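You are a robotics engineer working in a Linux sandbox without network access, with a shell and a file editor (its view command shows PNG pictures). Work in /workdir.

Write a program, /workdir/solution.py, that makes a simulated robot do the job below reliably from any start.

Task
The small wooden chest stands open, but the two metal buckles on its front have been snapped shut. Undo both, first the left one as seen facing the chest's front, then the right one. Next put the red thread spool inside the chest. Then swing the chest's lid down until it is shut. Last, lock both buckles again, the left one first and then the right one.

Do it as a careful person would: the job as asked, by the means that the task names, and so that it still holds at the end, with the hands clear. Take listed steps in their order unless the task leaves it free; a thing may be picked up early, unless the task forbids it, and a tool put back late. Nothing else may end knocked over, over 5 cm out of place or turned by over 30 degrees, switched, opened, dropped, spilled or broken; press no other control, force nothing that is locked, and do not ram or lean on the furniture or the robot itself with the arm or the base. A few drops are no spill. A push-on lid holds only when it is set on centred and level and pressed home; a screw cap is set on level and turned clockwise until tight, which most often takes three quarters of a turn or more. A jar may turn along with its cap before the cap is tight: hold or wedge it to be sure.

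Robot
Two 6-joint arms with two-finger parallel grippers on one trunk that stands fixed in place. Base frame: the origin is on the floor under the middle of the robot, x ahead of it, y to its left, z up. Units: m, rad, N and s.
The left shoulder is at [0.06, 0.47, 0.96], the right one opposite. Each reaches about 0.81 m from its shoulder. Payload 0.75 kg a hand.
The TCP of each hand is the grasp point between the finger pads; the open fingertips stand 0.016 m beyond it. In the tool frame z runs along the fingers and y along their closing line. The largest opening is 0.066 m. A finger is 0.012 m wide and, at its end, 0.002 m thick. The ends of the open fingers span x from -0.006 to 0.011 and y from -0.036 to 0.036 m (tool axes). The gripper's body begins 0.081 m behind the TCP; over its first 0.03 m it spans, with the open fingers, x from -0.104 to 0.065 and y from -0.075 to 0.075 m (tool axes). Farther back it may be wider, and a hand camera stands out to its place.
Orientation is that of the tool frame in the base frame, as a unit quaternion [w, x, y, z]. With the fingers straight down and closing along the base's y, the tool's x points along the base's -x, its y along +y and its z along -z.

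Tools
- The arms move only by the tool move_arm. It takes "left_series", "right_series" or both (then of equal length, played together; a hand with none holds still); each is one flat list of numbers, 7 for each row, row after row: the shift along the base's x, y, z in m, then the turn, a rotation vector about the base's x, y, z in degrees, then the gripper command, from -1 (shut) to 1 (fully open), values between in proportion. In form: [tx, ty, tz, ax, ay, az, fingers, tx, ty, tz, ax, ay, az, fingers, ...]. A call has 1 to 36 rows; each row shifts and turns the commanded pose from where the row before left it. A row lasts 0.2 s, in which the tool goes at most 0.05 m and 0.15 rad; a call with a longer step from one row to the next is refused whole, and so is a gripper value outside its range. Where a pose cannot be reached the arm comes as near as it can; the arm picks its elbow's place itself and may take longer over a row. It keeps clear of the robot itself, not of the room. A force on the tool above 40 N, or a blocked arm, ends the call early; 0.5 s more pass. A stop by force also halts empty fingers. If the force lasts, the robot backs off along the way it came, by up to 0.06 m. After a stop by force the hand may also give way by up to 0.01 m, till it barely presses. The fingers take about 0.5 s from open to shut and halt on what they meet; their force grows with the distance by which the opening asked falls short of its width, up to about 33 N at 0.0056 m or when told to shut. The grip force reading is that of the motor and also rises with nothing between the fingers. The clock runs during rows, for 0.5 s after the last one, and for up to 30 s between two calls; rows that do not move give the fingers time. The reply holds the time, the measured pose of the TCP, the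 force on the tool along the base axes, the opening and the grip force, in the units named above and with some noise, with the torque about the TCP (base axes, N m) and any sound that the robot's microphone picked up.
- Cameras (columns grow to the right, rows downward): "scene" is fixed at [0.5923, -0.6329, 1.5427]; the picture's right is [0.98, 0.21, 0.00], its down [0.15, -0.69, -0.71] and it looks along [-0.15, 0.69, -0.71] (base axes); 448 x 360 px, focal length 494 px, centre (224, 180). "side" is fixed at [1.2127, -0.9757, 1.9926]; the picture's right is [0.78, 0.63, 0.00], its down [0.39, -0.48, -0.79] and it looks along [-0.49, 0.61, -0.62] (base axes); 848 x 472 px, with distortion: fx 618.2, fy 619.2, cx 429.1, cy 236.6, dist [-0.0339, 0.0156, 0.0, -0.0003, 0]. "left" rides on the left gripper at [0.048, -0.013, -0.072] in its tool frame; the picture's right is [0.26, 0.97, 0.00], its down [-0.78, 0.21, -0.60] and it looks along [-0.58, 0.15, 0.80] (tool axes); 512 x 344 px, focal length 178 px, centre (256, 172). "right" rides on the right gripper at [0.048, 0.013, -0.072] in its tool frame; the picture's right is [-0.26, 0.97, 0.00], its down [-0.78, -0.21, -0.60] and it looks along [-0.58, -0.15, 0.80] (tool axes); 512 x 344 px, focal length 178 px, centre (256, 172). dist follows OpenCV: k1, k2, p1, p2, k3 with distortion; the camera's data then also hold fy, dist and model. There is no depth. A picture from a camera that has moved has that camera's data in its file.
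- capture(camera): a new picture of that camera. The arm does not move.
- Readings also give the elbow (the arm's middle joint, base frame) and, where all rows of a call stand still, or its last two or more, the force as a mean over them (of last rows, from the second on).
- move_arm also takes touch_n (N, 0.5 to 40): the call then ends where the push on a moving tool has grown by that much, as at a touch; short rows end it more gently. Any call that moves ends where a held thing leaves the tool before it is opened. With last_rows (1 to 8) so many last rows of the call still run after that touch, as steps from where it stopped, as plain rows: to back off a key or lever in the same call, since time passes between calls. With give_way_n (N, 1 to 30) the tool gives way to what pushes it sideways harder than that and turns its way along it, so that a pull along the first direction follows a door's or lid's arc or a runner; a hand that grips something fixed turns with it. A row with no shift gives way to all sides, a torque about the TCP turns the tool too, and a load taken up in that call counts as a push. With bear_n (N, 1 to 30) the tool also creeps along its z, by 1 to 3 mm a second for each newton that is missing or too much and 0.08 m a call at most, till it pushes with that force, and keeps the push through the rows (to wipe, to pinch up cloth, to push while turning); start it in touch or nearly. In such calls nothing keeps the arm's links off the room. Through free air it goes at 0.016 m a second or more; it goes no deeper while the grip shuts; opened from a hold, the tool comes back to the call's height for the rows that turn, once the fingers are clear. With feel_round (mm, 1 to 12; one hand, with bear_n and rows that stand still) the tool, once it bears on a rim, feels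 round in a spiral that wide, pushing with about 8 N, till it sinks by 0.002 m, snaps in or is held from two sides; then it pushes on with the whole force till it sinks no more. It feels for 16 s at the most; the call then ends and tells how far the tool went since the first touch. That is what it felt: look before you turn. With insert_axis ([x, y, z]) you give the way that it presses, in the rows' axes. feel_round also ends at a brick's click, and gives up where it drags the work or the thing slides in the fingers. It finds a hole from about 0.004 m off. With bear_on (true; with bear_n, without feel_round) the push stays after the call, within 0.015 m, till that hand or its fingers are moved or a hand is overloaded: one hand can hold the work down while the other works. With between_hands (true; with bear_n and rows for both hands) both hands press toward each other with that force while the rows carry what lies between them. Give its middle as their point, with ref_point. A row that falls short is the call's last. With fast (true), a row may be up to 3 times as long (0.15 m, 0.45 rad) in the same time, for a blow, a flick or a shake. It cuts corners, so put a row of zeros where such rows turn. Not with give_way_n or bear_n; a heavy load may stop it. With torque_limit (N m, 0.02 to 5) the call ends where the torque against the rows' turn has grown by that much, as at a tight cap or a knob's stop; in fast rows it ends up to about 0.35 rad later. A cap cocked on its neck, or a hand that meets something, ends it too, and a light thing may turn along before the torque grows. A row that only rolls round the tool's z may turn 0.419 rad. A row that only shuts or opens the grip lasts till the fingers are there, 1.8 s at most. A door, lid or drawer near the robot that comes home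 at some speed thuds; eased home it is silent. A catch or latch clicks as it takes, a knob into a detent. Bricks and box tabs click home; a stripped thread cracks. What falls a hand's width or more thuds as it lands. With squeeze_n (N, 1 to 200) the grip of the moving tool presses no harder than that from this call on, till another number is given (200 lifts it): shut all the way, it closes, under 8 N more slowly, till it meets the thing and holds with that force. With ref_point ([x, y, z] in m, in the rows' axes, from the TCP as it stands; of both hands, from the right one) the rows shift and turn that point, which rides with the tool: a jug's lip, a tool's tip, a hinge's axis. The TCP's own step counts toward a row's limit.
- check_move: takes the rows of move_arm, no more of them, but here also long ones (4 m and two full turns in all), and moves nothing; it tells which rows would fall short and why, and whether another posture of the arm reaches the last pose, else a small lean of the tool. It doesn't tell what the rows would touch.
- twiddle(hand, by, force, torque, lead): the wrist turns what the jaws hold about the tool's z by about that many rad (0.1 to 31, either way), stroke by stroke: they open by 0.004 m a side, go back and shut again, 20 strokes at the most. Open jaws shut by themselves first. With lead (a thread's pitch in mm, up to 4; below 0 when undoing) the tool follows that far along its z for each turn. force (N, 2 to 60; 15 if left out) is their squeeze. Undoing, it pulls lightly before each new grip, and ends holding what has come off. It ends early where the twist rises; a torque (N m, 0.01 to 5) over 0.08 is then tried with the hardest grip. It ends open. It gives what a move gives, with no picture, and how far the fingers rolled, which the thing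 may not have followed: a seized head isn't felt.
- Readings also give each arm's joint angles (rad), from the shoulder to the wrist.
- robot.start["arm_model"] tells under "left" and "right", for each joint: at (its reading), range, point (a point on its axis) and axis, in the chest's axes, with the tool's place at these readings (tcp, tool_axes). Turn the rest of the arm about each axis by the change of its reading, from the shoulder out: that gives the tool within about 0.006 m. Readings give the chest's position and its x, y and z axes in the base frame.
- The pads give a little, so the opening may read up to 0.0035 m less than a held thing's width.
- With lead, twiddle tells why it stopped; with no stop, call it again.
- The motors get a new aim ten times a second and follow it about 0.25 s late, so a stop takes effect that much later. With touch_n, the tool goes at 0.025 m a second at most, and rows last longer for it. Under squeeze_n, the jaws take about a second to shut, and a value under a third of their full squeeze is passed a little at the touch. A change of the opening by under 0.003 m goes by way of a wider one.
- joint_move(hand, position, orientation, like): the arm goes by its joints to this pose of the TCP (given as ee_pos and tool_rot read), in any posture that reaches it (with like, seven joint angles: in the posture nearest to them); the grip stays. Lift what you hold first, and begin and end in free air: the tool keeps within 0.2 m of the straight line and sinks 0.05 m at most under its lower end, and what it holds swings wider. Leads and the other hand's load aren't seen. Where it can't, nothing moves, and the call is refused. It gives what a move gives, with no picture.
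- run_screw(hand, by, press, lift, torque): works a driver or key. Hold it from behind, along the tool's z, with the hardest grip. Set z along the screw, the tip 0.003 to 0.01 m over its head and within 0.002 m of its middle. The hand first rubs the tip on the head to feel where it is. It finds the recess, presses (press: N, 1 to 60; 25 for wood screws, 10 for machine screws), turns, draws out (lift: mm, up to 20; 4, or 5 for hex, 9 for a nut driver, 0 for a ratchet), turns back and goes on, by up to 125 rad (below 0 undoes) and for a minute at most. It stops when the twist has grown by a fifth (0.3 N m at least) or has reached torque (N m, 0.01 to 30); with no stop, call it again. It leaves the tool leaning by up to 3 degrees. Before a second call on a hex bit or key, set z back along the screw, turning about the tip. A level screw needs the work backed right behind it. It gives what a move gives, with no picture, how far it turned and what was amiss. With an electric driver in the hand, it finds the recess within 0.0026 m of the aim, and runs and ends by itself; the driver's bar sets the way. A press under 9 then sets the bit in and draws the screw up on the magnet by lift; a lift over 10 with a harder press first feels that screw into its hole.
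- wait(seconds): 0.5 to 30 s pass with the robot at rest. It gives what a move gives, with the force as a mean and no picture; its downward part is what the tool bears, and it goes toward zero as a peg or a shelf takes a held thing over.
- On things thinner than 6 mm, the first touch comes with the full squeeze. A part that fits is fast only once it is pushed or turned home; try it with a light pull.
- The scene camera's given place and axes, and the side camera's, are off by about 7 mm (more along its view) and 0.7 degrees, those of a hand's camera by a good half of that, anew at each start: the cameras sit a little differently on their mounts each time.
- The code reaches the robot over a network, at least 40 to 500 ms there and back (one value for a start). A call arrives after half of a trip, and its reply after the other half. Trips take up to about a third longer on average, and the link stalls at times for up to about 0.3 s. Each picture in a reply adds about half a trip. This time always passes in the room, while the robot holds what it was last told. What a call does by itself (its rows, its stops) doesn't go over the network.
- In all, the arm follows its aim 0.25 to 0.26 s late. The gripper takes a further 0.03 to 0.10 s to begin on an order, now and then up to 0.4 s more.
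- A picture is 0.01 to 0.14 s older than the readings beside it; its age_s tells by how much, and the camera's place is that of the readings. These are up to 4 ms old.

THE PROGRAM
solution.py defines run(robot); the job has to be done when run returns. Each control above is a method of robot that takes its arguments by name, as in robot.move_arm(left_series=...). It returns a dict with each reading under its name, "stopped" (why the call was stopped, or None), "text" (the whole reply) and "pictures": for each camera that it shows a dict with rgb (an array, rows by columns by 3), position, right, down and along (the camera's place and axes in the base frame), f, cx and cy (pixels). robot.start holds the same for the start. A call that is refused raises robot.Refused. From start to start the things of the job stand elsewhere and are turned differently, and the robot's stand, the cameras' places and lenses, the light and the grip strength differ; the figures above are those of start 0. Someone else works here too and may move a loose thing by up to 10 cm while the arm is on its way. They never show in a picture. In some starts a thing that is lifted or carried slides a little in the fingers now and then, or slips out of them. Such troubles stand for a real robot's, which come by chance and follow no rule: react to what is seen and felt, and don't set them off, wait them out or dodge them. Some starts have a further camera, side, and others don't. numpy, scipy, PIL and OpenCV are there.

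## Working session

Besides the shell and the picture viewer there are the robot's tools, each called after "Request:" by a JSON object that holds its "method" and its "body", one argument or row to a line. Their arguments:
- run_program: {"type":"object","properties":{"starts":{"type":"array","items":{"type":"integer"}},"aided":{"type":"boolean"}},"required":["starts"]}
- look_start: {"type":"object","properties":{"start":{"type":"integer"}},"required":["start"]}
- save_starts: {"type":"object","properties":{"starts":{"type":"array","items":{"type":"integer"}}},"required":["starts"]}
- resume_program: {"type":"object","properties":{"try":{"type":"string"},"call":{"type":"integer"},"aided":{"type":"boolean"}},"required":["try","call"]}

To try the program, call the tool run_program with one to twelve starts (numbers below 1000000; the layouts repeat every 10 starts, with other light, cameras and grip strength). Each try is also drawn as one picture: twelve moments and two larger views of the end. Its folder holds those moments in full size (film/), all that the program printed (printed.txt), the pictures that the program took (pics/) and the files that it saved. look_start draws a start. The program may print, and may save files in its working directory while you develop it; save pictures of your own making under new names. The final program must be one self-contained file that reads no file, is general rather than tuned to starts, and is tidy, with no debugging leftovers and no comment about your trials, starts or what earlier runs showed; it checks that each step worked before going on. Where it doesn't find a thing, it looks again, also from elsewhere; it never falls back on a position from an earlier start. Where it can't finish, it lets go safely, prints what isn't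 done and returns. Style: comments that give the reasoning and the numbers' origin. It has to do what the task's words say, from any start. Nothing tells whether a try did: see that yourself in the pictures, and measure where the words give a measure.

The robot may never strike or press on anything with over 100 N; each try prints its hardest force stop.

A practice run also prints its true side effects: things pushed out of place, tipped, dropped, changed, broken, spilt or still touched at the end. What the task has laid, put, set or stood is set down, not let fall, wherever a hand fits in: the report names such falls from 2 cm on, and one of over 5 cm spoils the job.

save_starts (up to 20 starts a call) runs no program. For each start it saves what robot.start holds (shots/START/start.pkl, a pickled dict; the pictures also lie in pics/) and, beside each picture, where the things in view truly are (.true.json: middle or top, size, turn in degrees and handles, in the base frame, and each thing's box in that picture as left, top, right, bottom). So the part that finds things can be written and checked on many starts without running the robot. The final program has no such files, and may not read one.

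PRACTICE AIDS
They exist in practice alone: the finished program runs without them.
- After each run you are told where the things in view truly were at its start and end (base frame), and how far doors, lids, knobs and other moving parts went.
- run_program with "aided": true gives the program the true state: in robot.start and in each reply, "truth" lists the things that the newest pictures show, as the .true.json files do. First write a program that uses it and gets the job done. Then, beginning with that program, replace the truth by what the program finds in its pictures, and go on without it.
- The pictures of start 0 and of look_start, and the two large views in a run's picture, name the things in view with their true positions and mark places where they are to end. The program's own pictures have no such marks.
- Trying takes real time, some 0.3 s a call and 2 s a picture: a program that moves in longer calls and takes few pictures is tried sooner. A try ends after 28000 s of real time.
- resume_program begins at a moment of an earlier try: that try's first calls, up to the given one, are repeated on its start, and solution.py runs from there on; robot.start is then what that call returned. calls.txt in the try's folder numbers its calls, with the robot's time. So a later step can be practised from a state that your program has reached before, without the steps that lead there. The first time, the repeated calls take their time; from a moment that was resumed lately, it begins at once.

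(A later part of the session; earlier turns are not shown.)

Request:
{"method": "run_program", "body": {
  "starts": [67,69,70,71,72,74,75,76,77,78,83,88],
  "aided": true
}}

```text
start 67: the program ran to its end; ended at 278 s after 186 calls; force stops 0; side effects: none; picture: runs/025_start67/film.png
truly, at the start (base frame, m): left chest buckle middle [0.382, 0.023, 0.842], turned to 170.0 degrees (shut 170.0, open 0.0); right chest buckle middle [0.617, -0.212, 0.842], turned to 170.0 degrees (shut 170.0, open 0.0); thread spool middle [0.552, -0.205, 0.781], turned 58.0 degrees; wooden chest middle [0.565, -0.029, 0.833], turned -45.0 degrees; chest lid middle [0.65, 0.056, 0.992], turned to 95.0 degrees (shut 0.0, open 95.0); sponge middle [0.46, 0.544, 1.029]; water jug middle [0.346, 0.714, 1.085], turned 155.0 degrees; top right pine drawer middle [0.525, 0.592, 0.872], slid to 0.0 (shut 0.0, open 0.3); left lid strap middle [0.52, 0.154, 1.039], turned to 88.0 degrees (shut 0.0, open -100.0); spray bottle trigger middle [0.582, 0.8, 1.238], turned to -0.0 degrees (shut 0.0, open 20.0); kettle switch middle [0.227, 0.881, 1.051], turned to 0.0 degrees (shut 0.0, open 14.0)
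truly, at the end (base frame, m): left chest buckle middle [0.383, 0.021, 0.842], turned to 170.0 degrees (shut 170.0, open 0.0); right chest buckle middle [0.619, -0.213, 0.842], turned to 169.9 degrees (shut 170.0, open 0.0); thread spool middle [0.606, -0.114, 0.893], turned 58.0 degrees; wooden chest middle [0.566, -0.03, 0.833], turned -45.0 degrees; chest lid middle [0.567, -0.03, 0.932], turned to -0.0 degrees (shut 0.0, open 95.0); right lid strap middle [0.621, -0.211, 0.861], turned to 0.6 degrees (shut 0.0, open -100.0); sponge middle [0.46, 0.544, 1.029]; notions box lid middle [0.643, -0.105, 0.863], turned -45.0 degrees; water jug middle [0.346, 0.714, 1.085], turned 155.0 degrees; right chest handle middle [0.694, -0.193, 0.829], turned to -50.0 degrees (shut -50.0, open 78.0); notions box middle [0.549, -0.012, 0.793], turned -45.0 degrees; left lid strap middle [0.385, 0.023, 0.861], turned to 0.1 degrees (shut 0.0, open -100.0); top right pine drawer middle [0.525, 0.592, 0.872], slid to 0.0 (shut 0.0, open 0.3); kettle switch middle [0.227, 0.881, 1.051], turned to 0.0 degrees (shut 0.0, open 14.0)
truly, parts that move: left chest buckle turns from 170 (shut) to 0 (open) degrees: 170 at the start, 1.3 to 170 on the way, 170 at the end; right chest buckle turns from 170 (shut) to 0 (open) degrees: 170 at the start, 3.4 to 170 on the way, 169.9 at the end; chest lid turns from 0 (shut) to 95 (open) degrees: 95 at the start, -0 to 95 on the way, -0 at the end; top right pine drawer slides from 0 (shut) to 300 (open) mm: 0 at the start, 0 to 0 on the way, 0 at the end; left lid strap turns from 0 (shut) to -100 (open) degrees: 88 at the start, -33.2 to 88.4 on the way, 0.1 at the end; spray bottle trigger turns from 0 (shut) to 20 (open) degrees: -0 at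 the start, -0 to -0 on the way, -0 at the end; kettle switch turns from 0 (shut) to 14 (open) degrees: 0 at the start, 0 to 0 on the way, 0 at the end; left chest handle turns from -50 (shut) to 78 (open) degrees: -0.2 at the start, -1.9 to -0.2 on the way, -1.9 at the end
The job is done.

start 69: the program ran to its end; ended at 312 s after 189 calls; force stops 0; side effects: none; picture: runs/025_start69/film.png
truly, at the start (base frame, m): left chest buckle middle [0.382, 0.023, 0.842], turned to 170.0 degrees (shut 170.0, open 0.0); right chest buckle middle [0.617, -0.212, 0.842], turned to 170.0 degrees (shut 170.0, open 0.0); thread spool middle [0.419, -0.071, 0.781], turned 122.0 degrees; wooden chest middle [0.565, -0.029, 0.833], turned -45.0 degrees; chest lid middle [0.65, 0.056, 0.992], turned to 95.0 degrees (shut 0.0, open 95.0); sponge middle [0.46, 0.544, 1.029]; water jug middle [0.346, 0.714, 1.085], turned 155.0 degrees; top right pine drawer middle [0.525, 0.592, 0.872], slid to 0.0 (shut 0.0, open 0.3); left lid strap middle [0.52, 0.154, 1.039], turned to 88.0 degrees (shut 0.0, open -100.0); left chest handle middle [0.391, 0.109, 0.845], turned to -0.2 degrees (shut -50.0, open 78.0); spray bottle trigger middle [0.582, 0.8, 1.238], turned to -0.0 degrees (shut 0.0, open 20.0); spray bottle middle [0.615, 0.785, 1.148], turned -25.0 degrees
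truly, at the end (base frame, m): left chest buckle middle [0.382, 0.024, 0.842], turned to 170.0 degrees (shut 170.0, open 0.0); right chest buckle middle [0.617, -0.212, 0.842], turned to 169.9 degrees (shut 170.0, open 0.0); thread spool middle [0.605, -0.112, 0.893], turned 131.0 degrees; wooden chest middle [0.565, -0.028, 0.833], turned -45.0 degrees; chest lid middle [0.566, -0.027, 0.932], turned to -0.0 degrees (shut 0.0, open 95.0); right lid strap middle [0.619, -0.209, 0.861], turned to 0.6 degrees (shut 0.0, open -100.0); sponge middle [0.46, 0.544, 1.029]; water jug middle [0.346, 0.714, 1.085], turned 155.0 degrees; notions box lid middle [0.642, -0.103, 0.863], turned -45.0 degrees; right chest handle middle [0.692, -0.191, 0.829], turned to -50.0 degrees (shut -50.0, open 78.0); notions box middle [0.548, -0.009, 0.793], turned -45.0 degrees; left lid strap middle [0.384, 0.026, 0.861], turned to 0.5 degrees (shut 0.0, open -100.0); top right pine drawer middle [0.525, 0.592, 0.872], slid to 0.0 (shut 0.0, open 0.3)
truly, parts that move: left chest buckle turns from 170 (shut) to 0 (open) degrees: 170 at the start, 1.2 to 170 on the way, 170 at the end; right chest buckle turns from 170 (shut) to 0 (open) degrees: 170 at the start, 0.5 to 170 on the way, 169.9 at the end; chest lid turns from 0 (shut) to 95 (open) degrees: 95 at the start, -0 to 95 on the way, -0 at the end; top right pine drawer slides from 0 (shut) to 300 (open) mm: 0 at the start, 0 to 0 on the way, 0 at the end; left lid strap turns from 0 (shut) to -100 (open) degrees: 88 at the start, -54 to 88.7 on the way, 0.5 at the end; left chest handle turns from -50 (shut) to 78 (open) degrees: -0.2 at the start, -2.1 to -0.2 on the way, -2.1 at the end; spray bottle trigger turns from 0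 (shut) to 20 (open) degrees: -0 at the start, -0 to -0 on the way, -0 at the end; right chest handle turns from -50 (shut) to 78 (open) degrees: -50 at the start, -50 to -50 on the way, -50 at the end
The job is done.

start 70: the program ran to its end; ended at 284 s after 187 calls; force stops 0; side effects: none; picture: runs/025_start70/film.png
truly, at the start (base frame, m): left chest buckle middle [0.382, 0.023, 0.842], turned to 170.0 degrees (shut 170.0, open 0.0); right chest buckle middle [0.617, -0.212, 0.842], turned to 170.0 degrees (shut 170.0, open 0.0); thread spool middle [0.439, -0.073, 0.781], turned -19.0 degrees; wooden chest middle [0.565, -0.028, 0.833], turned -45.0 degrees; chest lid middle [0.65, 0.056, 0.992], turned to 95.0 degrees (shut 0.0, open 95.0); sponge middle [0.459, 0.545, 1.029]; water jug middle [0.346, 0.714, 1.085], turned 155.0 degrees; top right pine drawer middle [0.525, 0.592, 0.872], slid to 0.0 (shut 0.0, open 0.3); left lid strap middle [0.52, 0.154, 1.039], turned to 88.0 degrees (shut 0.0, open -100.0); kettle switch middle [0.227, 0.881, 1.051], turned to 0.0 degrees (shut 0.0, open 14.0); spray bottle trigger middle [0.582, 0.801, 1.238], turned to -0.0 degrees (shut 0.0, open 20.0)
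truly, at the end (base frame, m): left chest buckle middle [0.382, 0.024, 0.842], turned to 170.0 degrees (shut 170.0, open 0.0); right chest buckle middle [0.615, -0.213, 0.842], turned to 169.9 degrees (shut 170.0, open 0.0); thread spool middle [0.603, -0.114, 0.893], turned -9.0 degrees; wooden chest middle [0.565, -0.029, 0.833], turned -45.0 degrees; chest lid middle [0.565, -0.029, 0.932], turned to -0.0 degrees (shut 0.0, open 95.0); right lid strap middle [0.617, -0.211, 0.861], turned to 0.6 degrees (shut 0.0, open -100.0); sponge middle [0.459, 0.545, 1.029]; notions box lid middle [0.641, -0.105, 0.863], turned -45.0 degrees; water jug middle [0.346, 0.714, 1.085], turned 155.0 degrees; right chest handle middle [0.69, -0.193, 0.829], turned to -50.0 degrees (shut -50.0, open 78.0); notions box middle [0.547, -0.01, 0.793], turned -45.0 degrees; left lid strap middle [0.383, 0.026, 0.861], turned to -0.1 degrees (shut 0.0, open -100.0); top right pine drawer middle [0.525, 0.592, 0.872], slid to 0.0 (shut 0.0, open 0.3)
truly, parts that move: left chest buckle turns from 170 (shut) to 0 (open) degrees: 170 at the start, -0 to 170 on the way, 170 at the end; right chest buckle turns from 170 (shut) to 0 (open) degrees: 170 at the start, -0 to 170 on the way, 169.9 at the end; chest lid turns from 0 (shut) to 95 (open) degrees: 95 at the start, -0 to 95 on the way, -0 at the end; top right pine drawer slides from 0 (shut) to 300 (open) mm: 0 at the start, 0 to 0 on the way, 0 at the end; left lid strap turns from 0 (shut) to -100 (open) degrees: 88 at the start, -29.5 to 89.1 on the way, -0.1 at the end; kettle switch turns from 0 (shut) to 14 (open) degrees: 0 at the start, 0 to 0 on the way, 0 at the end; spray bottle trigger turns from 0 (shut) to 20 (open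) degrees: -0 at the start, -0 to -0 on the way, -0 at the end; left chest handle turns from -50 (shut) to 78 (open) degrees: -0.2 at the start, -1.9 to -0.2 on the way, -1.9 at the end
The job is done.

start 71: the program ran to its end; ended at 299 s after 187 calls; force stops 0; side effects: none; picture: runs/025_start71/film.png
truly, at the start (base frame, m): left chest buckle middle [0.417, 0.059, 0.842], turned to 170.0 degrees (shut 170.0, open 0.0); right chest buckle middle [0.653, -0.177, 0.842], turned to 170.0 degrees (shut 170.0, open 0.0); thread spool middle [0.537, -0.121, 0.781], turned -174.0 degrees; wooden chest middle [0.601, 0.007, 0.833], turned -45.0 degrees; chest lid middle [0.685, 0.092, 0.992], turned to 95.0 degrees (shut 0.0, open 95.0); sponge middle [0.495, 0.58, 1.029]; water jug middle [0.382, 0.75, 1.085], turned 155.0 degrees; left lid strap middle [0.555, 0.19, 1.039], turned to 88.0 degrees (shut 0.0, open -100.0); top right pine drawer middle [0.56, 0.628, 0.872], slid to 0.0 (shut 0.0, open 0.3)
truly, at the end (base frame, m): left chest buckle middle [0.42, 0.061, 0.842], turned to 170.0 degrees (shut 170.0, open 0.0); right chest buckle middle [0.654, -0.176, 0.842], turned to 169.9 degrees (shut 170.0, open 0.0); thread spool middle [0.642, -0.074, 0.893], turned 176.0 degrees; wooden chest middle [0.603, 0.008, 0.833], turned -45.0 degrees; chest lid middle [0.603, 0.009, 0.932], turned to -0.0 degrees (shut 0.0, open 95.0); right lid strap middle [0.656, -0.174, 0.861], turned to 0.6 degrees (shut 0.0, open -100.0); notions box lid middle [0.679, -0.067, 0.863], turned -45.0 degrees; right chest handle middle [0.729, -0.156, 0.829], turned to -50.0 degrees (shut -50.0, open 78.0); sponge middle [0.495, 0.58,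 1.029]; water jug middle [0.382, 0.75, 1.085], turned 155.0 degrees; notions box middle [0.585, 0.027, 0.793], turned -45.0 degrees; left lid strap middle [0.422, 0.063, 0.861], turned to 0.5 degrees (shut 0.0, open -100.0); top right pine drawer middle [0.56, 0.628, 0.872], slid to 0.0 (shut 0.0, open 0.3)
truly, parts that move: left chest buckle turns from 170 (shut) to 0 (open) degrees: 170 at the start, -0 to 170 on the way, 170 at the end; right chest buckle turns from 170 (shut) to 0 (open) degrees: 170 at the start, 0.4 to 170 on the way, 169.9 at the end; chest lid turns from 0 (shut) to 95 (open) degrees: 95 at the start, -0 to 95 on the way, -0 at the end; left lid strap turns from 0 (shut) to -100 (open) degrees: 88 at the start, -41.4 to 88.5 on the way, 0.5 at the end; top right pine drawer slides from 0 (shut) to 300 (open) mm: 0 at the start, 0 to 0 on the way, 0 at the end; left chest handle turns from -50 (shut) to 78 (open) degrees: -0.2 at the start, -2 to -0.2 on the way, -2 at the end; right chest handle turns from -50 (shut) to 78 (open) degrees: -50 at the start, -50 to -50 on the way, -50 at the end; right lid strap turns from 0 (shut) to -100 (open) degrees: 88 at the start, -35.5 to 88.5 on the way, 0.6 at the end
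The job is done.

start 72: the program ran to its end; ended at 272 s after 187 calls; force stops 0; side effects: none; picture: runs/025_start72/film.png
truly, at the start (base frame, m): left chest buckle middle [0.415, 0.063, 0.842], turned to 170.0 degrees (shut 170.0, open 0.0); right chest buckle middle [0.651, -0.172, 0.842], turned to 170.0 degrees (shut 170.0, open 0.0); thread spool middle [0.519, -0.078, 0.781], turned -67.0 degrees; wooden chest middle [0.598, 0.012, 0.833], turned -45.0 degrees; chest lid middle [0.683, 0.096, 0.992], turned to 95.0 degrees (shut 0.0, open 95.0); left lid strap middle [0.552, 0.194, 1.039], turned to 88.0 degrees (shut 0.0, open -100.0); left chest handle middle [0.424, 0.149, 0.845], turned to -0.2 degrees (shut -50.0, open 78.0)
truly, at the end (base frame, m): left chest buckle middle [0.416, 0.063, 0.842], turned to 170.0 degrees (shut 170.0, open 0.0); right chest buckle middle [0.652, -0.172, 0.842], turned to 169.9 degrees (shut 170.0, open 0.0); thread spool middle [0.639, -0.069, 0.893], turned -77.0 degrees; wooden chest middle [0.599, 0.011, 0.833], turned -45.0 degrees; chest lid middle [0.6, 0.012, 0.932], turned to -0.0 degrees (shut 0.0, open 95.0); right lid strap middle [0.654, -0.17, 0.861], turned to 0.6 degrees (shut 0.0, open -100.0); sponge middle [0.46, 0.544, 1.029]; notions box lid middle [0.676, -0.064, 0.863], turned -45.0 degrees; water jug middle [0.346, 0.714, 1.085], turned 155.0 degrees; right chest handle middle [0.727, -0.151, 0.829], turned to -50.0 degrees (shut -50.0, open 78.0); notions box middle [0.582, 0.03, 0.793], turned -45.0 degrees; left lid strap middle [0.418, 0.065, 0.861], turned to 0.5 degrees (shut 0.0, open -100.0); top right pine drawer middle [0.525, 0.592, 0.872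], slid to 0.0 (shut 0.0, open 0.3)
truly, parts that move: left chest buckle turns from 170 (shut) to 0 (open) degrees: 170 at the start, 3.2 to 170 on the way, 170 at the end; right chest buckle turns from 170 (shut) to 0 (open) degrees: 170 at the start, 0.9 to 170 on the way, 169.9 at the end; chest lid turns from 0 (shut) to 95 (open) degrees: 95 at the start, -0 to 95 on the way, -0 at the end; left lid strap turns from 0 (shut) to -100 (open) degrees: 88 at the start, -24.2 to 88.4 on the way, 0.5 at the end; left chest handle turns from -50 (shut) to 78 (open) degrees: -0.2 at the start, -1.7 to -0.2 on the way, -1.7 at the end; top right pine drawer slides from 0 (shut) to 300 (open) mm: 0 at the start, 0 to 0 on the way, 0 at the end; right chest handle turns from -50 (shut) to 78 (open) degrees: -50 at the start, -50 to -50 on the way, -50 at the end; right lid strap turns from 0 (shut) to -100 (open) degrees: 88 at the start, -33.1 to 88.4 on the way, 0.6 at the end
The job is done.

start 74: the program ran to its end; ended at 283 s after 185 calls; force stops 0; side effects: none; picture: runs/025_start74/film.png
truly, at the start (base frame, m): left chest buckle middle [0.417, 0.059, 0.842], turned to 170.0 degrees (shut 170.0, open 0.0); right chest buckle middle [0.652, -0.177, 0.842], turned to 170.0 degrees (shut 170.0, open 0.0); thread spool middle [0.472, -0.042, 0.781], turned 163.0 degrees; wooden chest middle [0.601, 0.007, 0.833], turned -45.0 degrees; chest lid middle [0.685, 0.091, 0.992], turned to 95.0 degrees (shut 0.0, open 95.0); sponge middle [0.495, 0.58, 1.029]; water jug middle [0.382, 0.75, 1.085], turned 155.0 degrees; left lid strap middle [0.555, 0.19, 1.039], turned to 88.0 degrees (shut 0.0, open -100.0); top right pine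 drawer middle [0.56, 0.628, 0.872], slid to 0.0 (shut 0.0, open 0.3)
truly, at the end (base frame, m): left chest buckle middle [0.419, 0.062, 0.842], turned to 170.0 degrees (shut 170.0, open 0.0); right chest buckle middle [0.652, -0.176, 0.842], turned to 169.9 degrees (shut 170.0, open 0.0); thread spool middle [0.641, -0.077, 0.893], turned -178.0 degrees; wooden chest middle [0.602, 0.008, 0.833], turned -46.0 degrees; chest lid middle [0.602, 0.009, 0.932], turned to -0.0 degrees (shut 0.0, open 95.0); right lid strap middle [0.654, -0.174, 0.861], turned to 0.5 degrees (shut 0.0, open -100.0); notions box lid middle [0.677, -0.068, 0.863], turned -46.0 degrees; sponge middle [0.495, 0.58, 1.029]; right chest handle middle [0.727, -0.156, 0.829], turned to -50.0 degrees (shut -50.0, open 78.0); water jug middle [0.382, 0.75, 1.085], turned 155.0 degrees; notions box middle [0.584, 0.027, 0.793], turned -46.0 degrees; left lid strap middle [0.421, 0.064, 0.861], turned to 0.6 degrees (shut 0.0, open -100.0); top right pine drawer middle [0.56, 0.628, 0.872], slid to 0.0 (shut 0.0, open 0.3)
truly, parts that move: left chest buckle turns from 170 (shut) to 0 (open) degrees: 170 at the start, 1.4 to 170 on the way, 170 at the end; right chest buckle turns from 170 (shut) to 0 (open) degrees: 170 at the start, -0 to 170 on the way, 169.9 at the end; chest lid turns from 0 (shut) to 95 (open) degrees: 95 at the start, -0 to 95 on the way, -0 at the end; left lid strap turns from 0 (shut) to -100 (open) degrees: 88 at the start, -56.3 to 88.6 on the way, 0.6 at the end; top right pine drawer slides from 0 (shut) to 300 (open) mm: 0 at the start, 0 to 0 on the way, 0 at the end; left chest handle turns from -50 (shut) to 78 (open) degrees: -0.2 at the start, -1.7 to -0.2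 on the way, -1.7 at the end; right chest handle turns from -50 (shut) to 78 (open) degrees: -50 at the start, -50 to -50 on the way, -50 at the end; right lid strap turns from 0 (shut) to -100 (open) degrees: 88 at the start, -46.8 to 88.6 on the way, 0.5 at the end
The job is done.

start 75: the program ran to its end; ended at 326 s after 186 calls; force stops 0; side effects: none; picture: runs/025_start75/film.png
truly, at the start (base frame, m): left chest buckle middle [0.382, 0.023, 0.842], turned to 170.0 degrees (shut 170.0, open 0.0); right chest buckle middle [0.617, -0.212, 0.842], turned to 170.0 degrees (shut 170.0, open 0.0); thread spool middle [0.385, -0.032, 0.781], turned -76.0 degrees; wooden chest middle [0.565, -0.029, 0.833], turned -45.0 degrees; chest lid middle [0.65, 0.056, 0.992], turned to 95.0 degrees (shut 0.0, open 95.0); sponge middle [0.46, 0.544, 1.029]; water jug middle [0.346, 0.714, 1.085], turned 155.0 degrees; top right pine drawer middle [0.525, 0.592, 0.872], slid to 0.0 (shut 0.0, open 0.3); left lid strap middle [0.52, 0.154, 1.039], turned to 88.0 degrees (shut 0.0, open -100.0); spray bottle trigger middle [0.582, 0.8, 1.238], turned to -0.0 degrees (shut 0.0, open 20.0); kettle switch middle [0.227, 0.881, 1.051], turned to 0.0 degrees (shut 0.0, open 14.0)
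truly, at the end (base frame, m): left chest buckle middle [0.383, 0.024, 0.842], turned to 170.0 degrees (shut 170.0, open 0.0); right chest buckle middle [0.617, -0.213, 0.842], turned to 169.9 degrees (shut 170.0, open 0.0); thread spool middle [0.604, -0.112, 0.893], turned -67.0 degrees; wooden chest middle [0.566, -0.029, 0.833], turned -45.0 degrees; chest lid middle [0.567, -0.028, 0.932], turned to -0.0 degrees (shut 0.0, open 95.0); right lid strap middle [0.62, -0.21, 0.861], turned to 0.6 degrees (shut 0.0, open -100.0); sponge middle [0.46, 0.544, 1.029]; notions box lid middle [0.642, -0.104, 0.863], turned -45.0 degrees; right chest handle middle [0.693, -0.192, 0.829], turned to -50.0 degrees (shut -50.0, open 78.0); water jug middle [0.346, 0.714, 1.085], turned 155.0 degrees; notions box middle [0.549, -0.01, 0.793], turned -45.0 degrees; left lid strap middle [0.385, 0.026, 0.861], turned to 0.6 degrees (shut 0.0, open -100.0); top right pine drawer middle [0.525, 0.592, 0.872], slid to 0.0 (shut 0.0, open 0.3)
truly, parts that move: left chest buckle turns from 170 (shut) to 0 (open) degrees: 170 at the start, 0.2 to 170 on the way, 170 at the end; right chest buckle turns from 170 (shut) to 0 (open) degrees: 170 at the start, 1.3 to 170 on the way, 169.9 at the end; chest lid turns from 0 (shut) to 95 (open) degrees: 95 at the start, -0 to 95 on the way, -0 at the end; top right pine drawer slides from 0 (shut) to 300 (open) mm: 0 at the start, 0 to 0 on the way, 0 at the end; left lid strap turns from 0 (shut) to -100 (open) degrees: 88 at the start, -25.6 to 88.6 on the way, 0.6 at the end; spray bottle trigger turns from 0 (shut) to 20 (open) degrees: -0 at the start, -0 to -0 on the way, -0 at the end; kettle switch turns from 0 (shut) to 14 (open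) degrees: 0 at the start, 0 to 0 on the way, 0 at the end; left chest handle turns from -50 (shut) to 78 (open) degrees: -0.2 at the start, -2 to -0.2 on the way, -2 at the end
The job is done.

start 76: the program ran to its end; ended at 273 s after 186 calls; force stops 0; side effects: none; picture: runs/025_start76/film.png
truly, at the start (base frame, m): left chest buckle middle [0.382, 0.023, 0.842], turned to 170.0 degrees (shut 170.0, open 0.0); right chest buckle middle [0.617, -0.212, 0.842], turned to 170.0 degrees (shut 170.0, open 0.0); thread spool middle [0.518, -0.155, 0.781], turned 87.0 degrees; wooden chest middle [0.565, -0.029, 0.833], turned -45.0 degrees; chest lid middle [0.65, 0.056, 0.992], turned to 95.0 degrees (shut 0.0, open 95.0); sponge middle [0.46, 0.544, 1.029]; water jug middle [0.346, 0.714, 1.085], turned 155.0 degrees; top right pine drawer middle [0.525, 0.592, 0.872], slid to 0.0 (shut 0.0, open 0.3); left lid strap middle [0.52, 0.154, 1.039], turned to 88.0 degrees (shut 0.0, open -100.0); spray bottle middle [0.615, 0.785, 1.148], turned -25.0 degrees
truly, at the end (base frame, m): left chest buckle middle [0.382, 0.022, 0.842], turned to 170.0 degrees (shut 170.0, open 0.0); right chest buckle middle [0.618, -0.213, 0.842], turned to 169.9 degrees (shut 170.0, open 0.0); thread spool middle [0.604, -0.112, 0.893], turned 77.0 degrees; wooden chest middle [0.566, -0.029, 0.833], turned -45.0 degrees; chest lid middle [0.567, -0.029, 0.932], turned to -0.0 degrees (shut 0.0, open 95.0); right lid strap middle [0.62, -0.211, 0.861], turned to 0.6 degrees (shut 0.0, open -100.0); sponge middle [0.46, 0.544, 1.029]; water jug middle [0.346, 0.714, 1.085], turned 155.0 degrees; notions box lid middle [0.642, -0.105, 0.863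], turned -45.0 degrees; right chest handle middle [0.693, -0.193, 0.829], turned to -50.0 degrees (shut -50.0, open 78.0); notions box middle [0.548, -0.011, 0.793], turned -45.0 degrees; left lid strap middle [0.385, 0.024, 0.861], turned to 0.4 degrees (shut 0.0, open -100.0); top right pine drawer middle [0.525, 0.592, 0.872], slid to 0.0 (shut 0.0, open 0.3)
truly, parts that move: left chest buckle turns from 170 (shut) to 0 (open) degrees: 170 at the start, 2.1 to 170 on the way, 170 at the end; right chest buckle turns from 170 (shut) to 0 (open) degrees: 170 at the start, 1.1 to 170 on the way, 169.9 at the end; chest lid turns from 0 (shut) to 95 (open) degrees: 95 at the start, -0 to 95 on the way, -0 at the end; top right pine drawer slides from 0 (shut) to 300 (open) mm: 0 at the start, 0 to 0 on the way, 0 at the end; left lid strap turns from 0 (shut) to -100 (open) degrees: 88 at the start, -19.8 to 88.4 on the way, 0.4 at the end; left chest handle turns from -50 (shut) to 78 (open) degrees: -0.2 at the start, -1.8 to -0.2 on the way, -1.8 at the end; right chest handle turns from -50 (shut) to 78 (open) degrees: -50 at the start, -50 to -50 on the way, -50 at the end; right lid strap turns from 0 (shut) to -100 (open) degrees: 88 at the start, -41.9 to 88.4 on the way, 0.6 at the end
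The job is done.

start 77: the program ran to its end; ended at 305 s after 210 calls; force stops 0; side effects: none; picture: runs/025_start77/film.png
truly, at the start (base frame, m): left chest buckle middle [0.382, 0.023, 0.842], turned to 170.0 degrees (shut 170.0, open 0.0); right chest buckle middle [0.617, -0.212, 0.842], turned to 170.0 degrees (shut 170.0, open 0.0); thread spool middle [0.552, -0.205, 0.781], turned 58.0 degrees; wooden chest middle [0.565, -0.029, 0.833], turned -45.0 degrees; chest lid middle [0.65, 0.056, 0.992], turned to 95.0 degrees (shut 0.0, open 95.0); sponge middle [0.46, 0.544, 1.029]; water jug middle [0.346, 0.714, 1.085], turned 155.0 degrees; top right pine drawer middle [0.525, 0.592, 0.872], slid to 0.0 (shut 0.0, open 0.3); left lid strap middle [0.52, 0.154, 1.039], turned to 88.0 degrees (shut 0.0, open -100.0); spray bottle trigger middle [0.582, 0.8, 1.238], turned to -0.0 degrees (shut 0.0, open 20.0); kettle switch middle [0.227, 0.881, 1.051], turned to 0.0 degrees (shut 0.0, open 14.0)
truly, at the end (base frame, m): left chest buckle middle [0.383, 0.021, 0.842], turned to 170.0 degrees (shut 170.0, open 0.0); right chest buckle middle [0.619, -0.213, 0.842], turned to 169.9 degrees (shut 170.0, open 0.0); thread spool middle [0.607, -0.113, 0.893], turned 50.0 degrees; wooden chest middle [0.567, -0.03, 0.833], turned -45.0 degrees; chest lid middle [0.567, -0.03, 0.932], turned to -0.0 degrees (shut 0.0, open 95.0); right lid strap middle [0.622, -0.211, 0.861], turned to 0.5 degrees (shut 0.0, open -100.0); sponge middle [0.46, 0.544, 1.029]; water jug middle [0.346, 0.714, 1.085], turned 155.0 degrees; notions box lid middle [0.643, -0.105, 0.863], turned -45.0 degrees; right chest handle middle [0.694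, -0.193, 0.829], turned to -50.0 degrees (shut -50.0, open 78.0); notions box middle [0.549, -0.012, 0.793], turned -45.0 degrees; left lid strap middle [0.385, 0.023, 0.861], turned to 0.5 degrees (shut 0.0, open -100.0); top right pine drawer middle [0.525, 0.592, 0.872], slid to 0.0 (shut 0.0, open 0.3); kettle switch middle [0.227, 0.881, 1.051], turned to 0.0 degrees (shut 0.0, open 14.0)
truly, parts that move: left chest buckle turns from 170 (shut) to 0 (open) degrees: 170 at the start, 1.7 to 170 on the way, 170 at the end; right chest buckle turns from 170 (shut) to 0 (open) degrees: 170 at the start, -0 to 170 on the way, 169.9 at the end; chest lid turns from 0 (shut) to 95 (open) degrees: 95 at the start, -0 to 95 on the way, -0 at the end; top right pine drawer slides from 0 (shut) to 300 (open) mm: 0 at the start, 0 to 0 on the way, 0 at the end; left lid strap turns from 0 (shut) to -100 (open) degrees: 88 at the start, -22.9 to 88.6 on the way, 0.5 at the end; spray bottle trigger turns from 0 (shut) to 20 (open) degrees: -0 at the start, -0 to -0 on the way, -0 at the end; kettle switch turns from 0 (shut) to 14 (open) degrees: 0 at the start, 0 to 0 on the way, 0 at the end; left chest handle turns from -50 (shut) to 78 (open) degrees: -0.2 at the start, -1.9 to -0.2 on the way, -1.9 at the end
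The job is done.

start 78: the program ran to its end; ended at 278 s after 186 calls; force stops 0; side effects: none; picture: runs/025_start78/film.png
truly, at the start (base frame, m): left chest buckle middle [0.311, 0.094, 0.842], turned to 170.0 degrees (shut 170.0, open 0.0); right chest buckle middle [0.546, -0.142, 0.842], turned to 170.0 degrees (shut 170.0, open 0.0); thread spool middle [0.38, -0.025, 0.781], turned -173.0 degrees; wooden chest middle [0.495, 0.042, 0.833], turned -45.0 degrees; chest lid middle [0.579, 0.127, 0.992], turned to 95.0 degrees (shut 0.0, open 95.0); left lid strap middle [0.449, 0.225, 1.039], turned to 88.0 degrees (shut 0.0, open -100.0); left chest handle middle [0.32, 0.18, 0.845], turned to -0.2 degrees (shut -50.0, open 78.0); notions box lid middle [0.571, -0.033, 0.863], turned -45.0 degrees
truly, at the end (base frame, m): left chest buckle middle [0.313, 0.095, 0.842], turned to 170.0 degrees (shut 170.0, open 0.0); right chest buckle middle [0.549, -0.141, 0.842], turned to 170.0 degrees (shut 170.0, open 0.0); thread spool middle [0.536, -0.041, 0.893], turned -163.0 degrees; wooden chest middle [0.497, 0.043, 0.833], turned -45.0 degrees; chest lid middle [0.497, 0.043, 0.932], turned to -0.0 degrees (shut 0.0, open 95.0); right lid strap middle [0.551, -0.139, 0.861], turned to 0.6 degrees (shut 0.0, open -100.0); sponge middle [0.389, 0.615, 1.029]; notions box lid middle [0.573, -0.032, 0.863], turned -45.0 degrees; right chest handle middle [0.624, -0.12, 0.829], turned to -50.0 degrees (shut -50.0, open 78.0); water jug middle [0.276, 0.785, 1.085], turned 155.0 degrees; notions box middle [0.479, 0.061, 0.793], turned -45.0 degrees; top right pine drawer middle [0.454, 0.663, 0.872], slid to 0.0 (shut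 0.0, open 0.3); left lid strap middle [0.315, 0.097, 0.861], turned to 0.5 degrees (shut 0.0, open -100.0)
truly, parts that move: left chest buckle turns from 170 (shut) to 0 (open) degrees: 170 at the start, -0 to 170 on the way, 170 at the end; right chest buckle turns from 170 (shut) to 0 (open) degrees: 170 at the start, -0 to 170 on the way, 170 at the end; chest lid turns from 0 (shut) to 95 (open) degrees: 95 at the start, -0 to 95 on the way, -0 at the end; left lid strap turns from 0 (shut) to -100 (open) degrees: 88 at the start, -24.3 to 89.3 on the way, 0.5 at the end; left chest handle turns from -50 (shut) to 78 (open) degrees: -0.2 at the start, -1.8 to -0.2 on the way, -1.8 at the end; top right pine drawer slides from 0 (shut) to 300 (open) mm: 0 at the start, 0 to 0 on the way, 0 at the end; right chest handle turns from -50 (shut) to 78 (open) degrees: -50 at the start, -50 to -50 on the way, -50 at the end; right lid strap turns from 0 (shut) to -100 (open) degrees: 88 at the start, -48.1 to 89.1 on the way, 0.6 at the end
The job is done.

start 83: the program ran to its end; ended at 294 s after 188 calls; force stops 0; side effects: none; picture: runs/025_start83/film.png
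truly, at the start (base frame, m): left chest buckle middle [0.347, 0.129, 0.842], turned to 170.0 degrees (shut 170.0, open 0.0); right chest buckle middle [0.588, -0.101, 0.842], turned to 170.0 degrees (shut 170.0, open 0.0); thread spool middle [0.373, -0.012, 0.781], turned -82.0 degrees; wooden chest middle [0.532, 0.081, 0.833], turned -44.0 degrees; chest lid middle [0.615, 0.167, 0.992], turned to 95.0 degrees (shut 0.0, open 95.0); left lid strap middle [0.482, 0.263, 1.039], turned to 88.0 degrees (shut 0.0, open -100.0); left chest handle middle [0.355, 0.215, 0.845], turned to -0.2 degrees (shut -50.0, open 78.0)
truly, at the end (base frame, m): left chest buckle middle [0.35, 0.131, 0.842], turned to 170.0 degrees (shut 170.0, open 0.0); right chest buckle middle [0.59, -0.1, 0.842], turned to 170.0 degrees (shut 170.0, open 0.0); thread spool middle [0.574, 0.001, 0.893], turned -73.0 degrees; wooden chest middle [0.534, 0.083, 0.833], turned -44.0 degrees; chest lid middle [0.535, 0.083, 0.932], turned to -0.0 degrees (shut 0.0, open 95.0); right lid strap middle [0.592, -0.098, 0.861], turned to 0.6 degrees (shut 0.0, open -100.0); sponge middle [0.389, 0.615, 1.029]; notions box lid middle [0.612, 0.009, 0.863], turned -44.0 degrees; right chest handle middle [0.664, -0.078, 0.829], turned to -50.0 degrees (shut -50.0, open 78.0); notions box lid middle [0.612, 0.009, 0.811], turned -44.0 degrees; water jug middle [0.276, 0.785, 1.085], turned 155.0 degrees; notions box middle [0.516, 0.101, 0.793], turned -44.0 degrees; left lid strap middle [0.352, 0.133, 0.861], turned to 0.5 degrees (shut 0.0, open -100.0); top right pine drawer middle [0.454, 0.663, 0.872], slid to 0.0 (shut 0.0, open 0.3); left chest handle middle [0.357, 0.217, 0.844], turned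 to -1.9 degrees (shut -50.0, open 78.0)
truly, parts that move: left chest buckle turns from 170 (shut) to 0 (open) degrees: 170 at the start, 2.3 to 170 on the way, 170 at the end; right chest buckle turns from 170 (shut) to 0 (open) degrees: 170 at the start, 1.5 to 170 on the way, 170 at the end; chest lid turns from 0 (shut) to 95 (open) degrees: 95 at the start, -0 to 95 on the way, -0 at the end; left lid strap turns from 0 (shut) to -100 (open) degrees: 88 at the start, -56.7 to 88.4 on the way, 0.5 at the end; left chest handle turns from -50 (shut) to 78 (open) degrees: -0.2 at the start, -1.9 to -0.2 on the way, -1.9 at the end; top right pine drawer slides from 0 (shut) to 300 (open) mm: 0 at the start, 0 to 0 on the way, 0 at the end; right chest handle turns from -50 (shut) to 78 (open) degrees: -50 at the start, -50 to -50 on the way, -50 at the end; right lid strap turns from 0 (shut) to -100 (open) degrees: 88 at the start, -45 to 88.4 on the way, 0.6 at the end
The job is done.

start 88: the program ran to its end; ended at 324 s after 191 calls; force stops 0; side effects: none; picture: runs/025_start88/film.png
truly, at the start (base frame, m): left chest buckle middle [0.311, 0.094, 0.842], turned to 170.0 degrees (shut 170.0, open 0.0); right chest buckle middle [0.546, -0.142, 0.842], turned to 170.0 degrees (shut 170.0, open 0.0); thread spool middle [0.38, -0.025, 0.781], turned -173.0 degrees; wooden chest middle [0.495, 0.042, 0.833], turned -45.0 degrees; chest lid middle [0.579, 0.127, 0.992], turned to 95.0 degrees (shut 0.0, open 95.0); sponge middle [0.389, 0.615, 1.029]; left lid strap middle [0.449, 0.225, 1.039], turned to 88.0 degrees (shut 0.0, open -100.0); water jug middle [0.276, 0.785, 1.085], turned 155.0 degrees; top right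 pine drawer middle [0.454, 0.663, 0.872], slid to 0.0 (shut 0.0, open 0.3); notions box lid middle [0.571, -0.033, 0.863], turned -45.0 degrees; left chest handle middle [0.32, 0.18, 0.845], turned to -0.2 degrees (shut -50.0, open 78.0)
truly, at the end (base frame, m): left chest buckle middle [0.312, 0.095, 0.842], turned to 170.0 degrees (shut 170.0, open 0.0); right chest buckle middle [0.548, -0.141, 0.842], turned to 169.9 degrees (shut 170.0, open 0.0); thread spool middle [0.539, -0.037, 0.893], turned -174.0 degrees; wooden chest middle [0.496, 0.043, 0.833], turned -45.0 degrees; chest lid middle [0.497, 0.043, 0.932], turned to -0.0 degrees (shut 0.0, open 95.0); right lid strap middle [0.55, -0.139, 0.861], turned to 0.6 degrees (shut 0.0, open -100.0); sponge middle [0.389, 0.615, 1.029]; notions box lid middle [0.572, -0.032, 0.863], turned -45.0 degrees; right chest handle middle [0.623, -0.12, 0.829], turned to -50.0 degrees (shut -50.0, open 78.0); water jug middle [0.276, 0.785, 1.085], turned 155.0 degrees; notions box middle [0.478, 0.061, 0.793], turned -45.0 degrees; left lid strap middle [0.315, 0.097, 0.861], turned to 0.5 degrees (shut 0.0, open -100.0); top right pine drawer middle [0.454, 0.663, 0.872], slid to 0.0 (shut 0.0, open 0.3); left chest handle middle [0.322, 0.181, 0.844], turned to -2.0 degrees (shut -50.0, open 78.0)
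truly, parts that move: left chest buckle turns from 170 (shut) to 0 (open) degrees: 170 at the start, 0.2 to 170 on the way, 170 at the end; right chest buckle turns from 170 (shut) to 0 (open) degrees: 170 at the start, 1 to 170 on the way, 169.9 at the end; chest lid turns from 0 (shut) to 95 (open) degrees: 95 at the start, -0 to 95 on the way, -0 at the end; left lid strap turns from 0 (shut) to -100 (open) degrees: 88 at the start, -7.6 to 88.4 on the way, 0.5 at the end; top right pine drawer slides from 0 (shut) to 300 (open) mm: 0 at the start, 0 to 0 on the way, 0 at the end; left chest handle turns from -50 (shut) to 78 (open) degrees: -0.2 at the start, -2 to -0.2 on the way, -2 at the end; right chest handle turns from -50 (shut) to 78 (open) degrees: -50 at the start, -50 to -50 on the way, -50 at the end; right lid strap turns from 0 (shut) to -100 (open) degrees: 88 at the start, -27.8 to 88.4 on the way, 0.6 at the end
The job is done.
```

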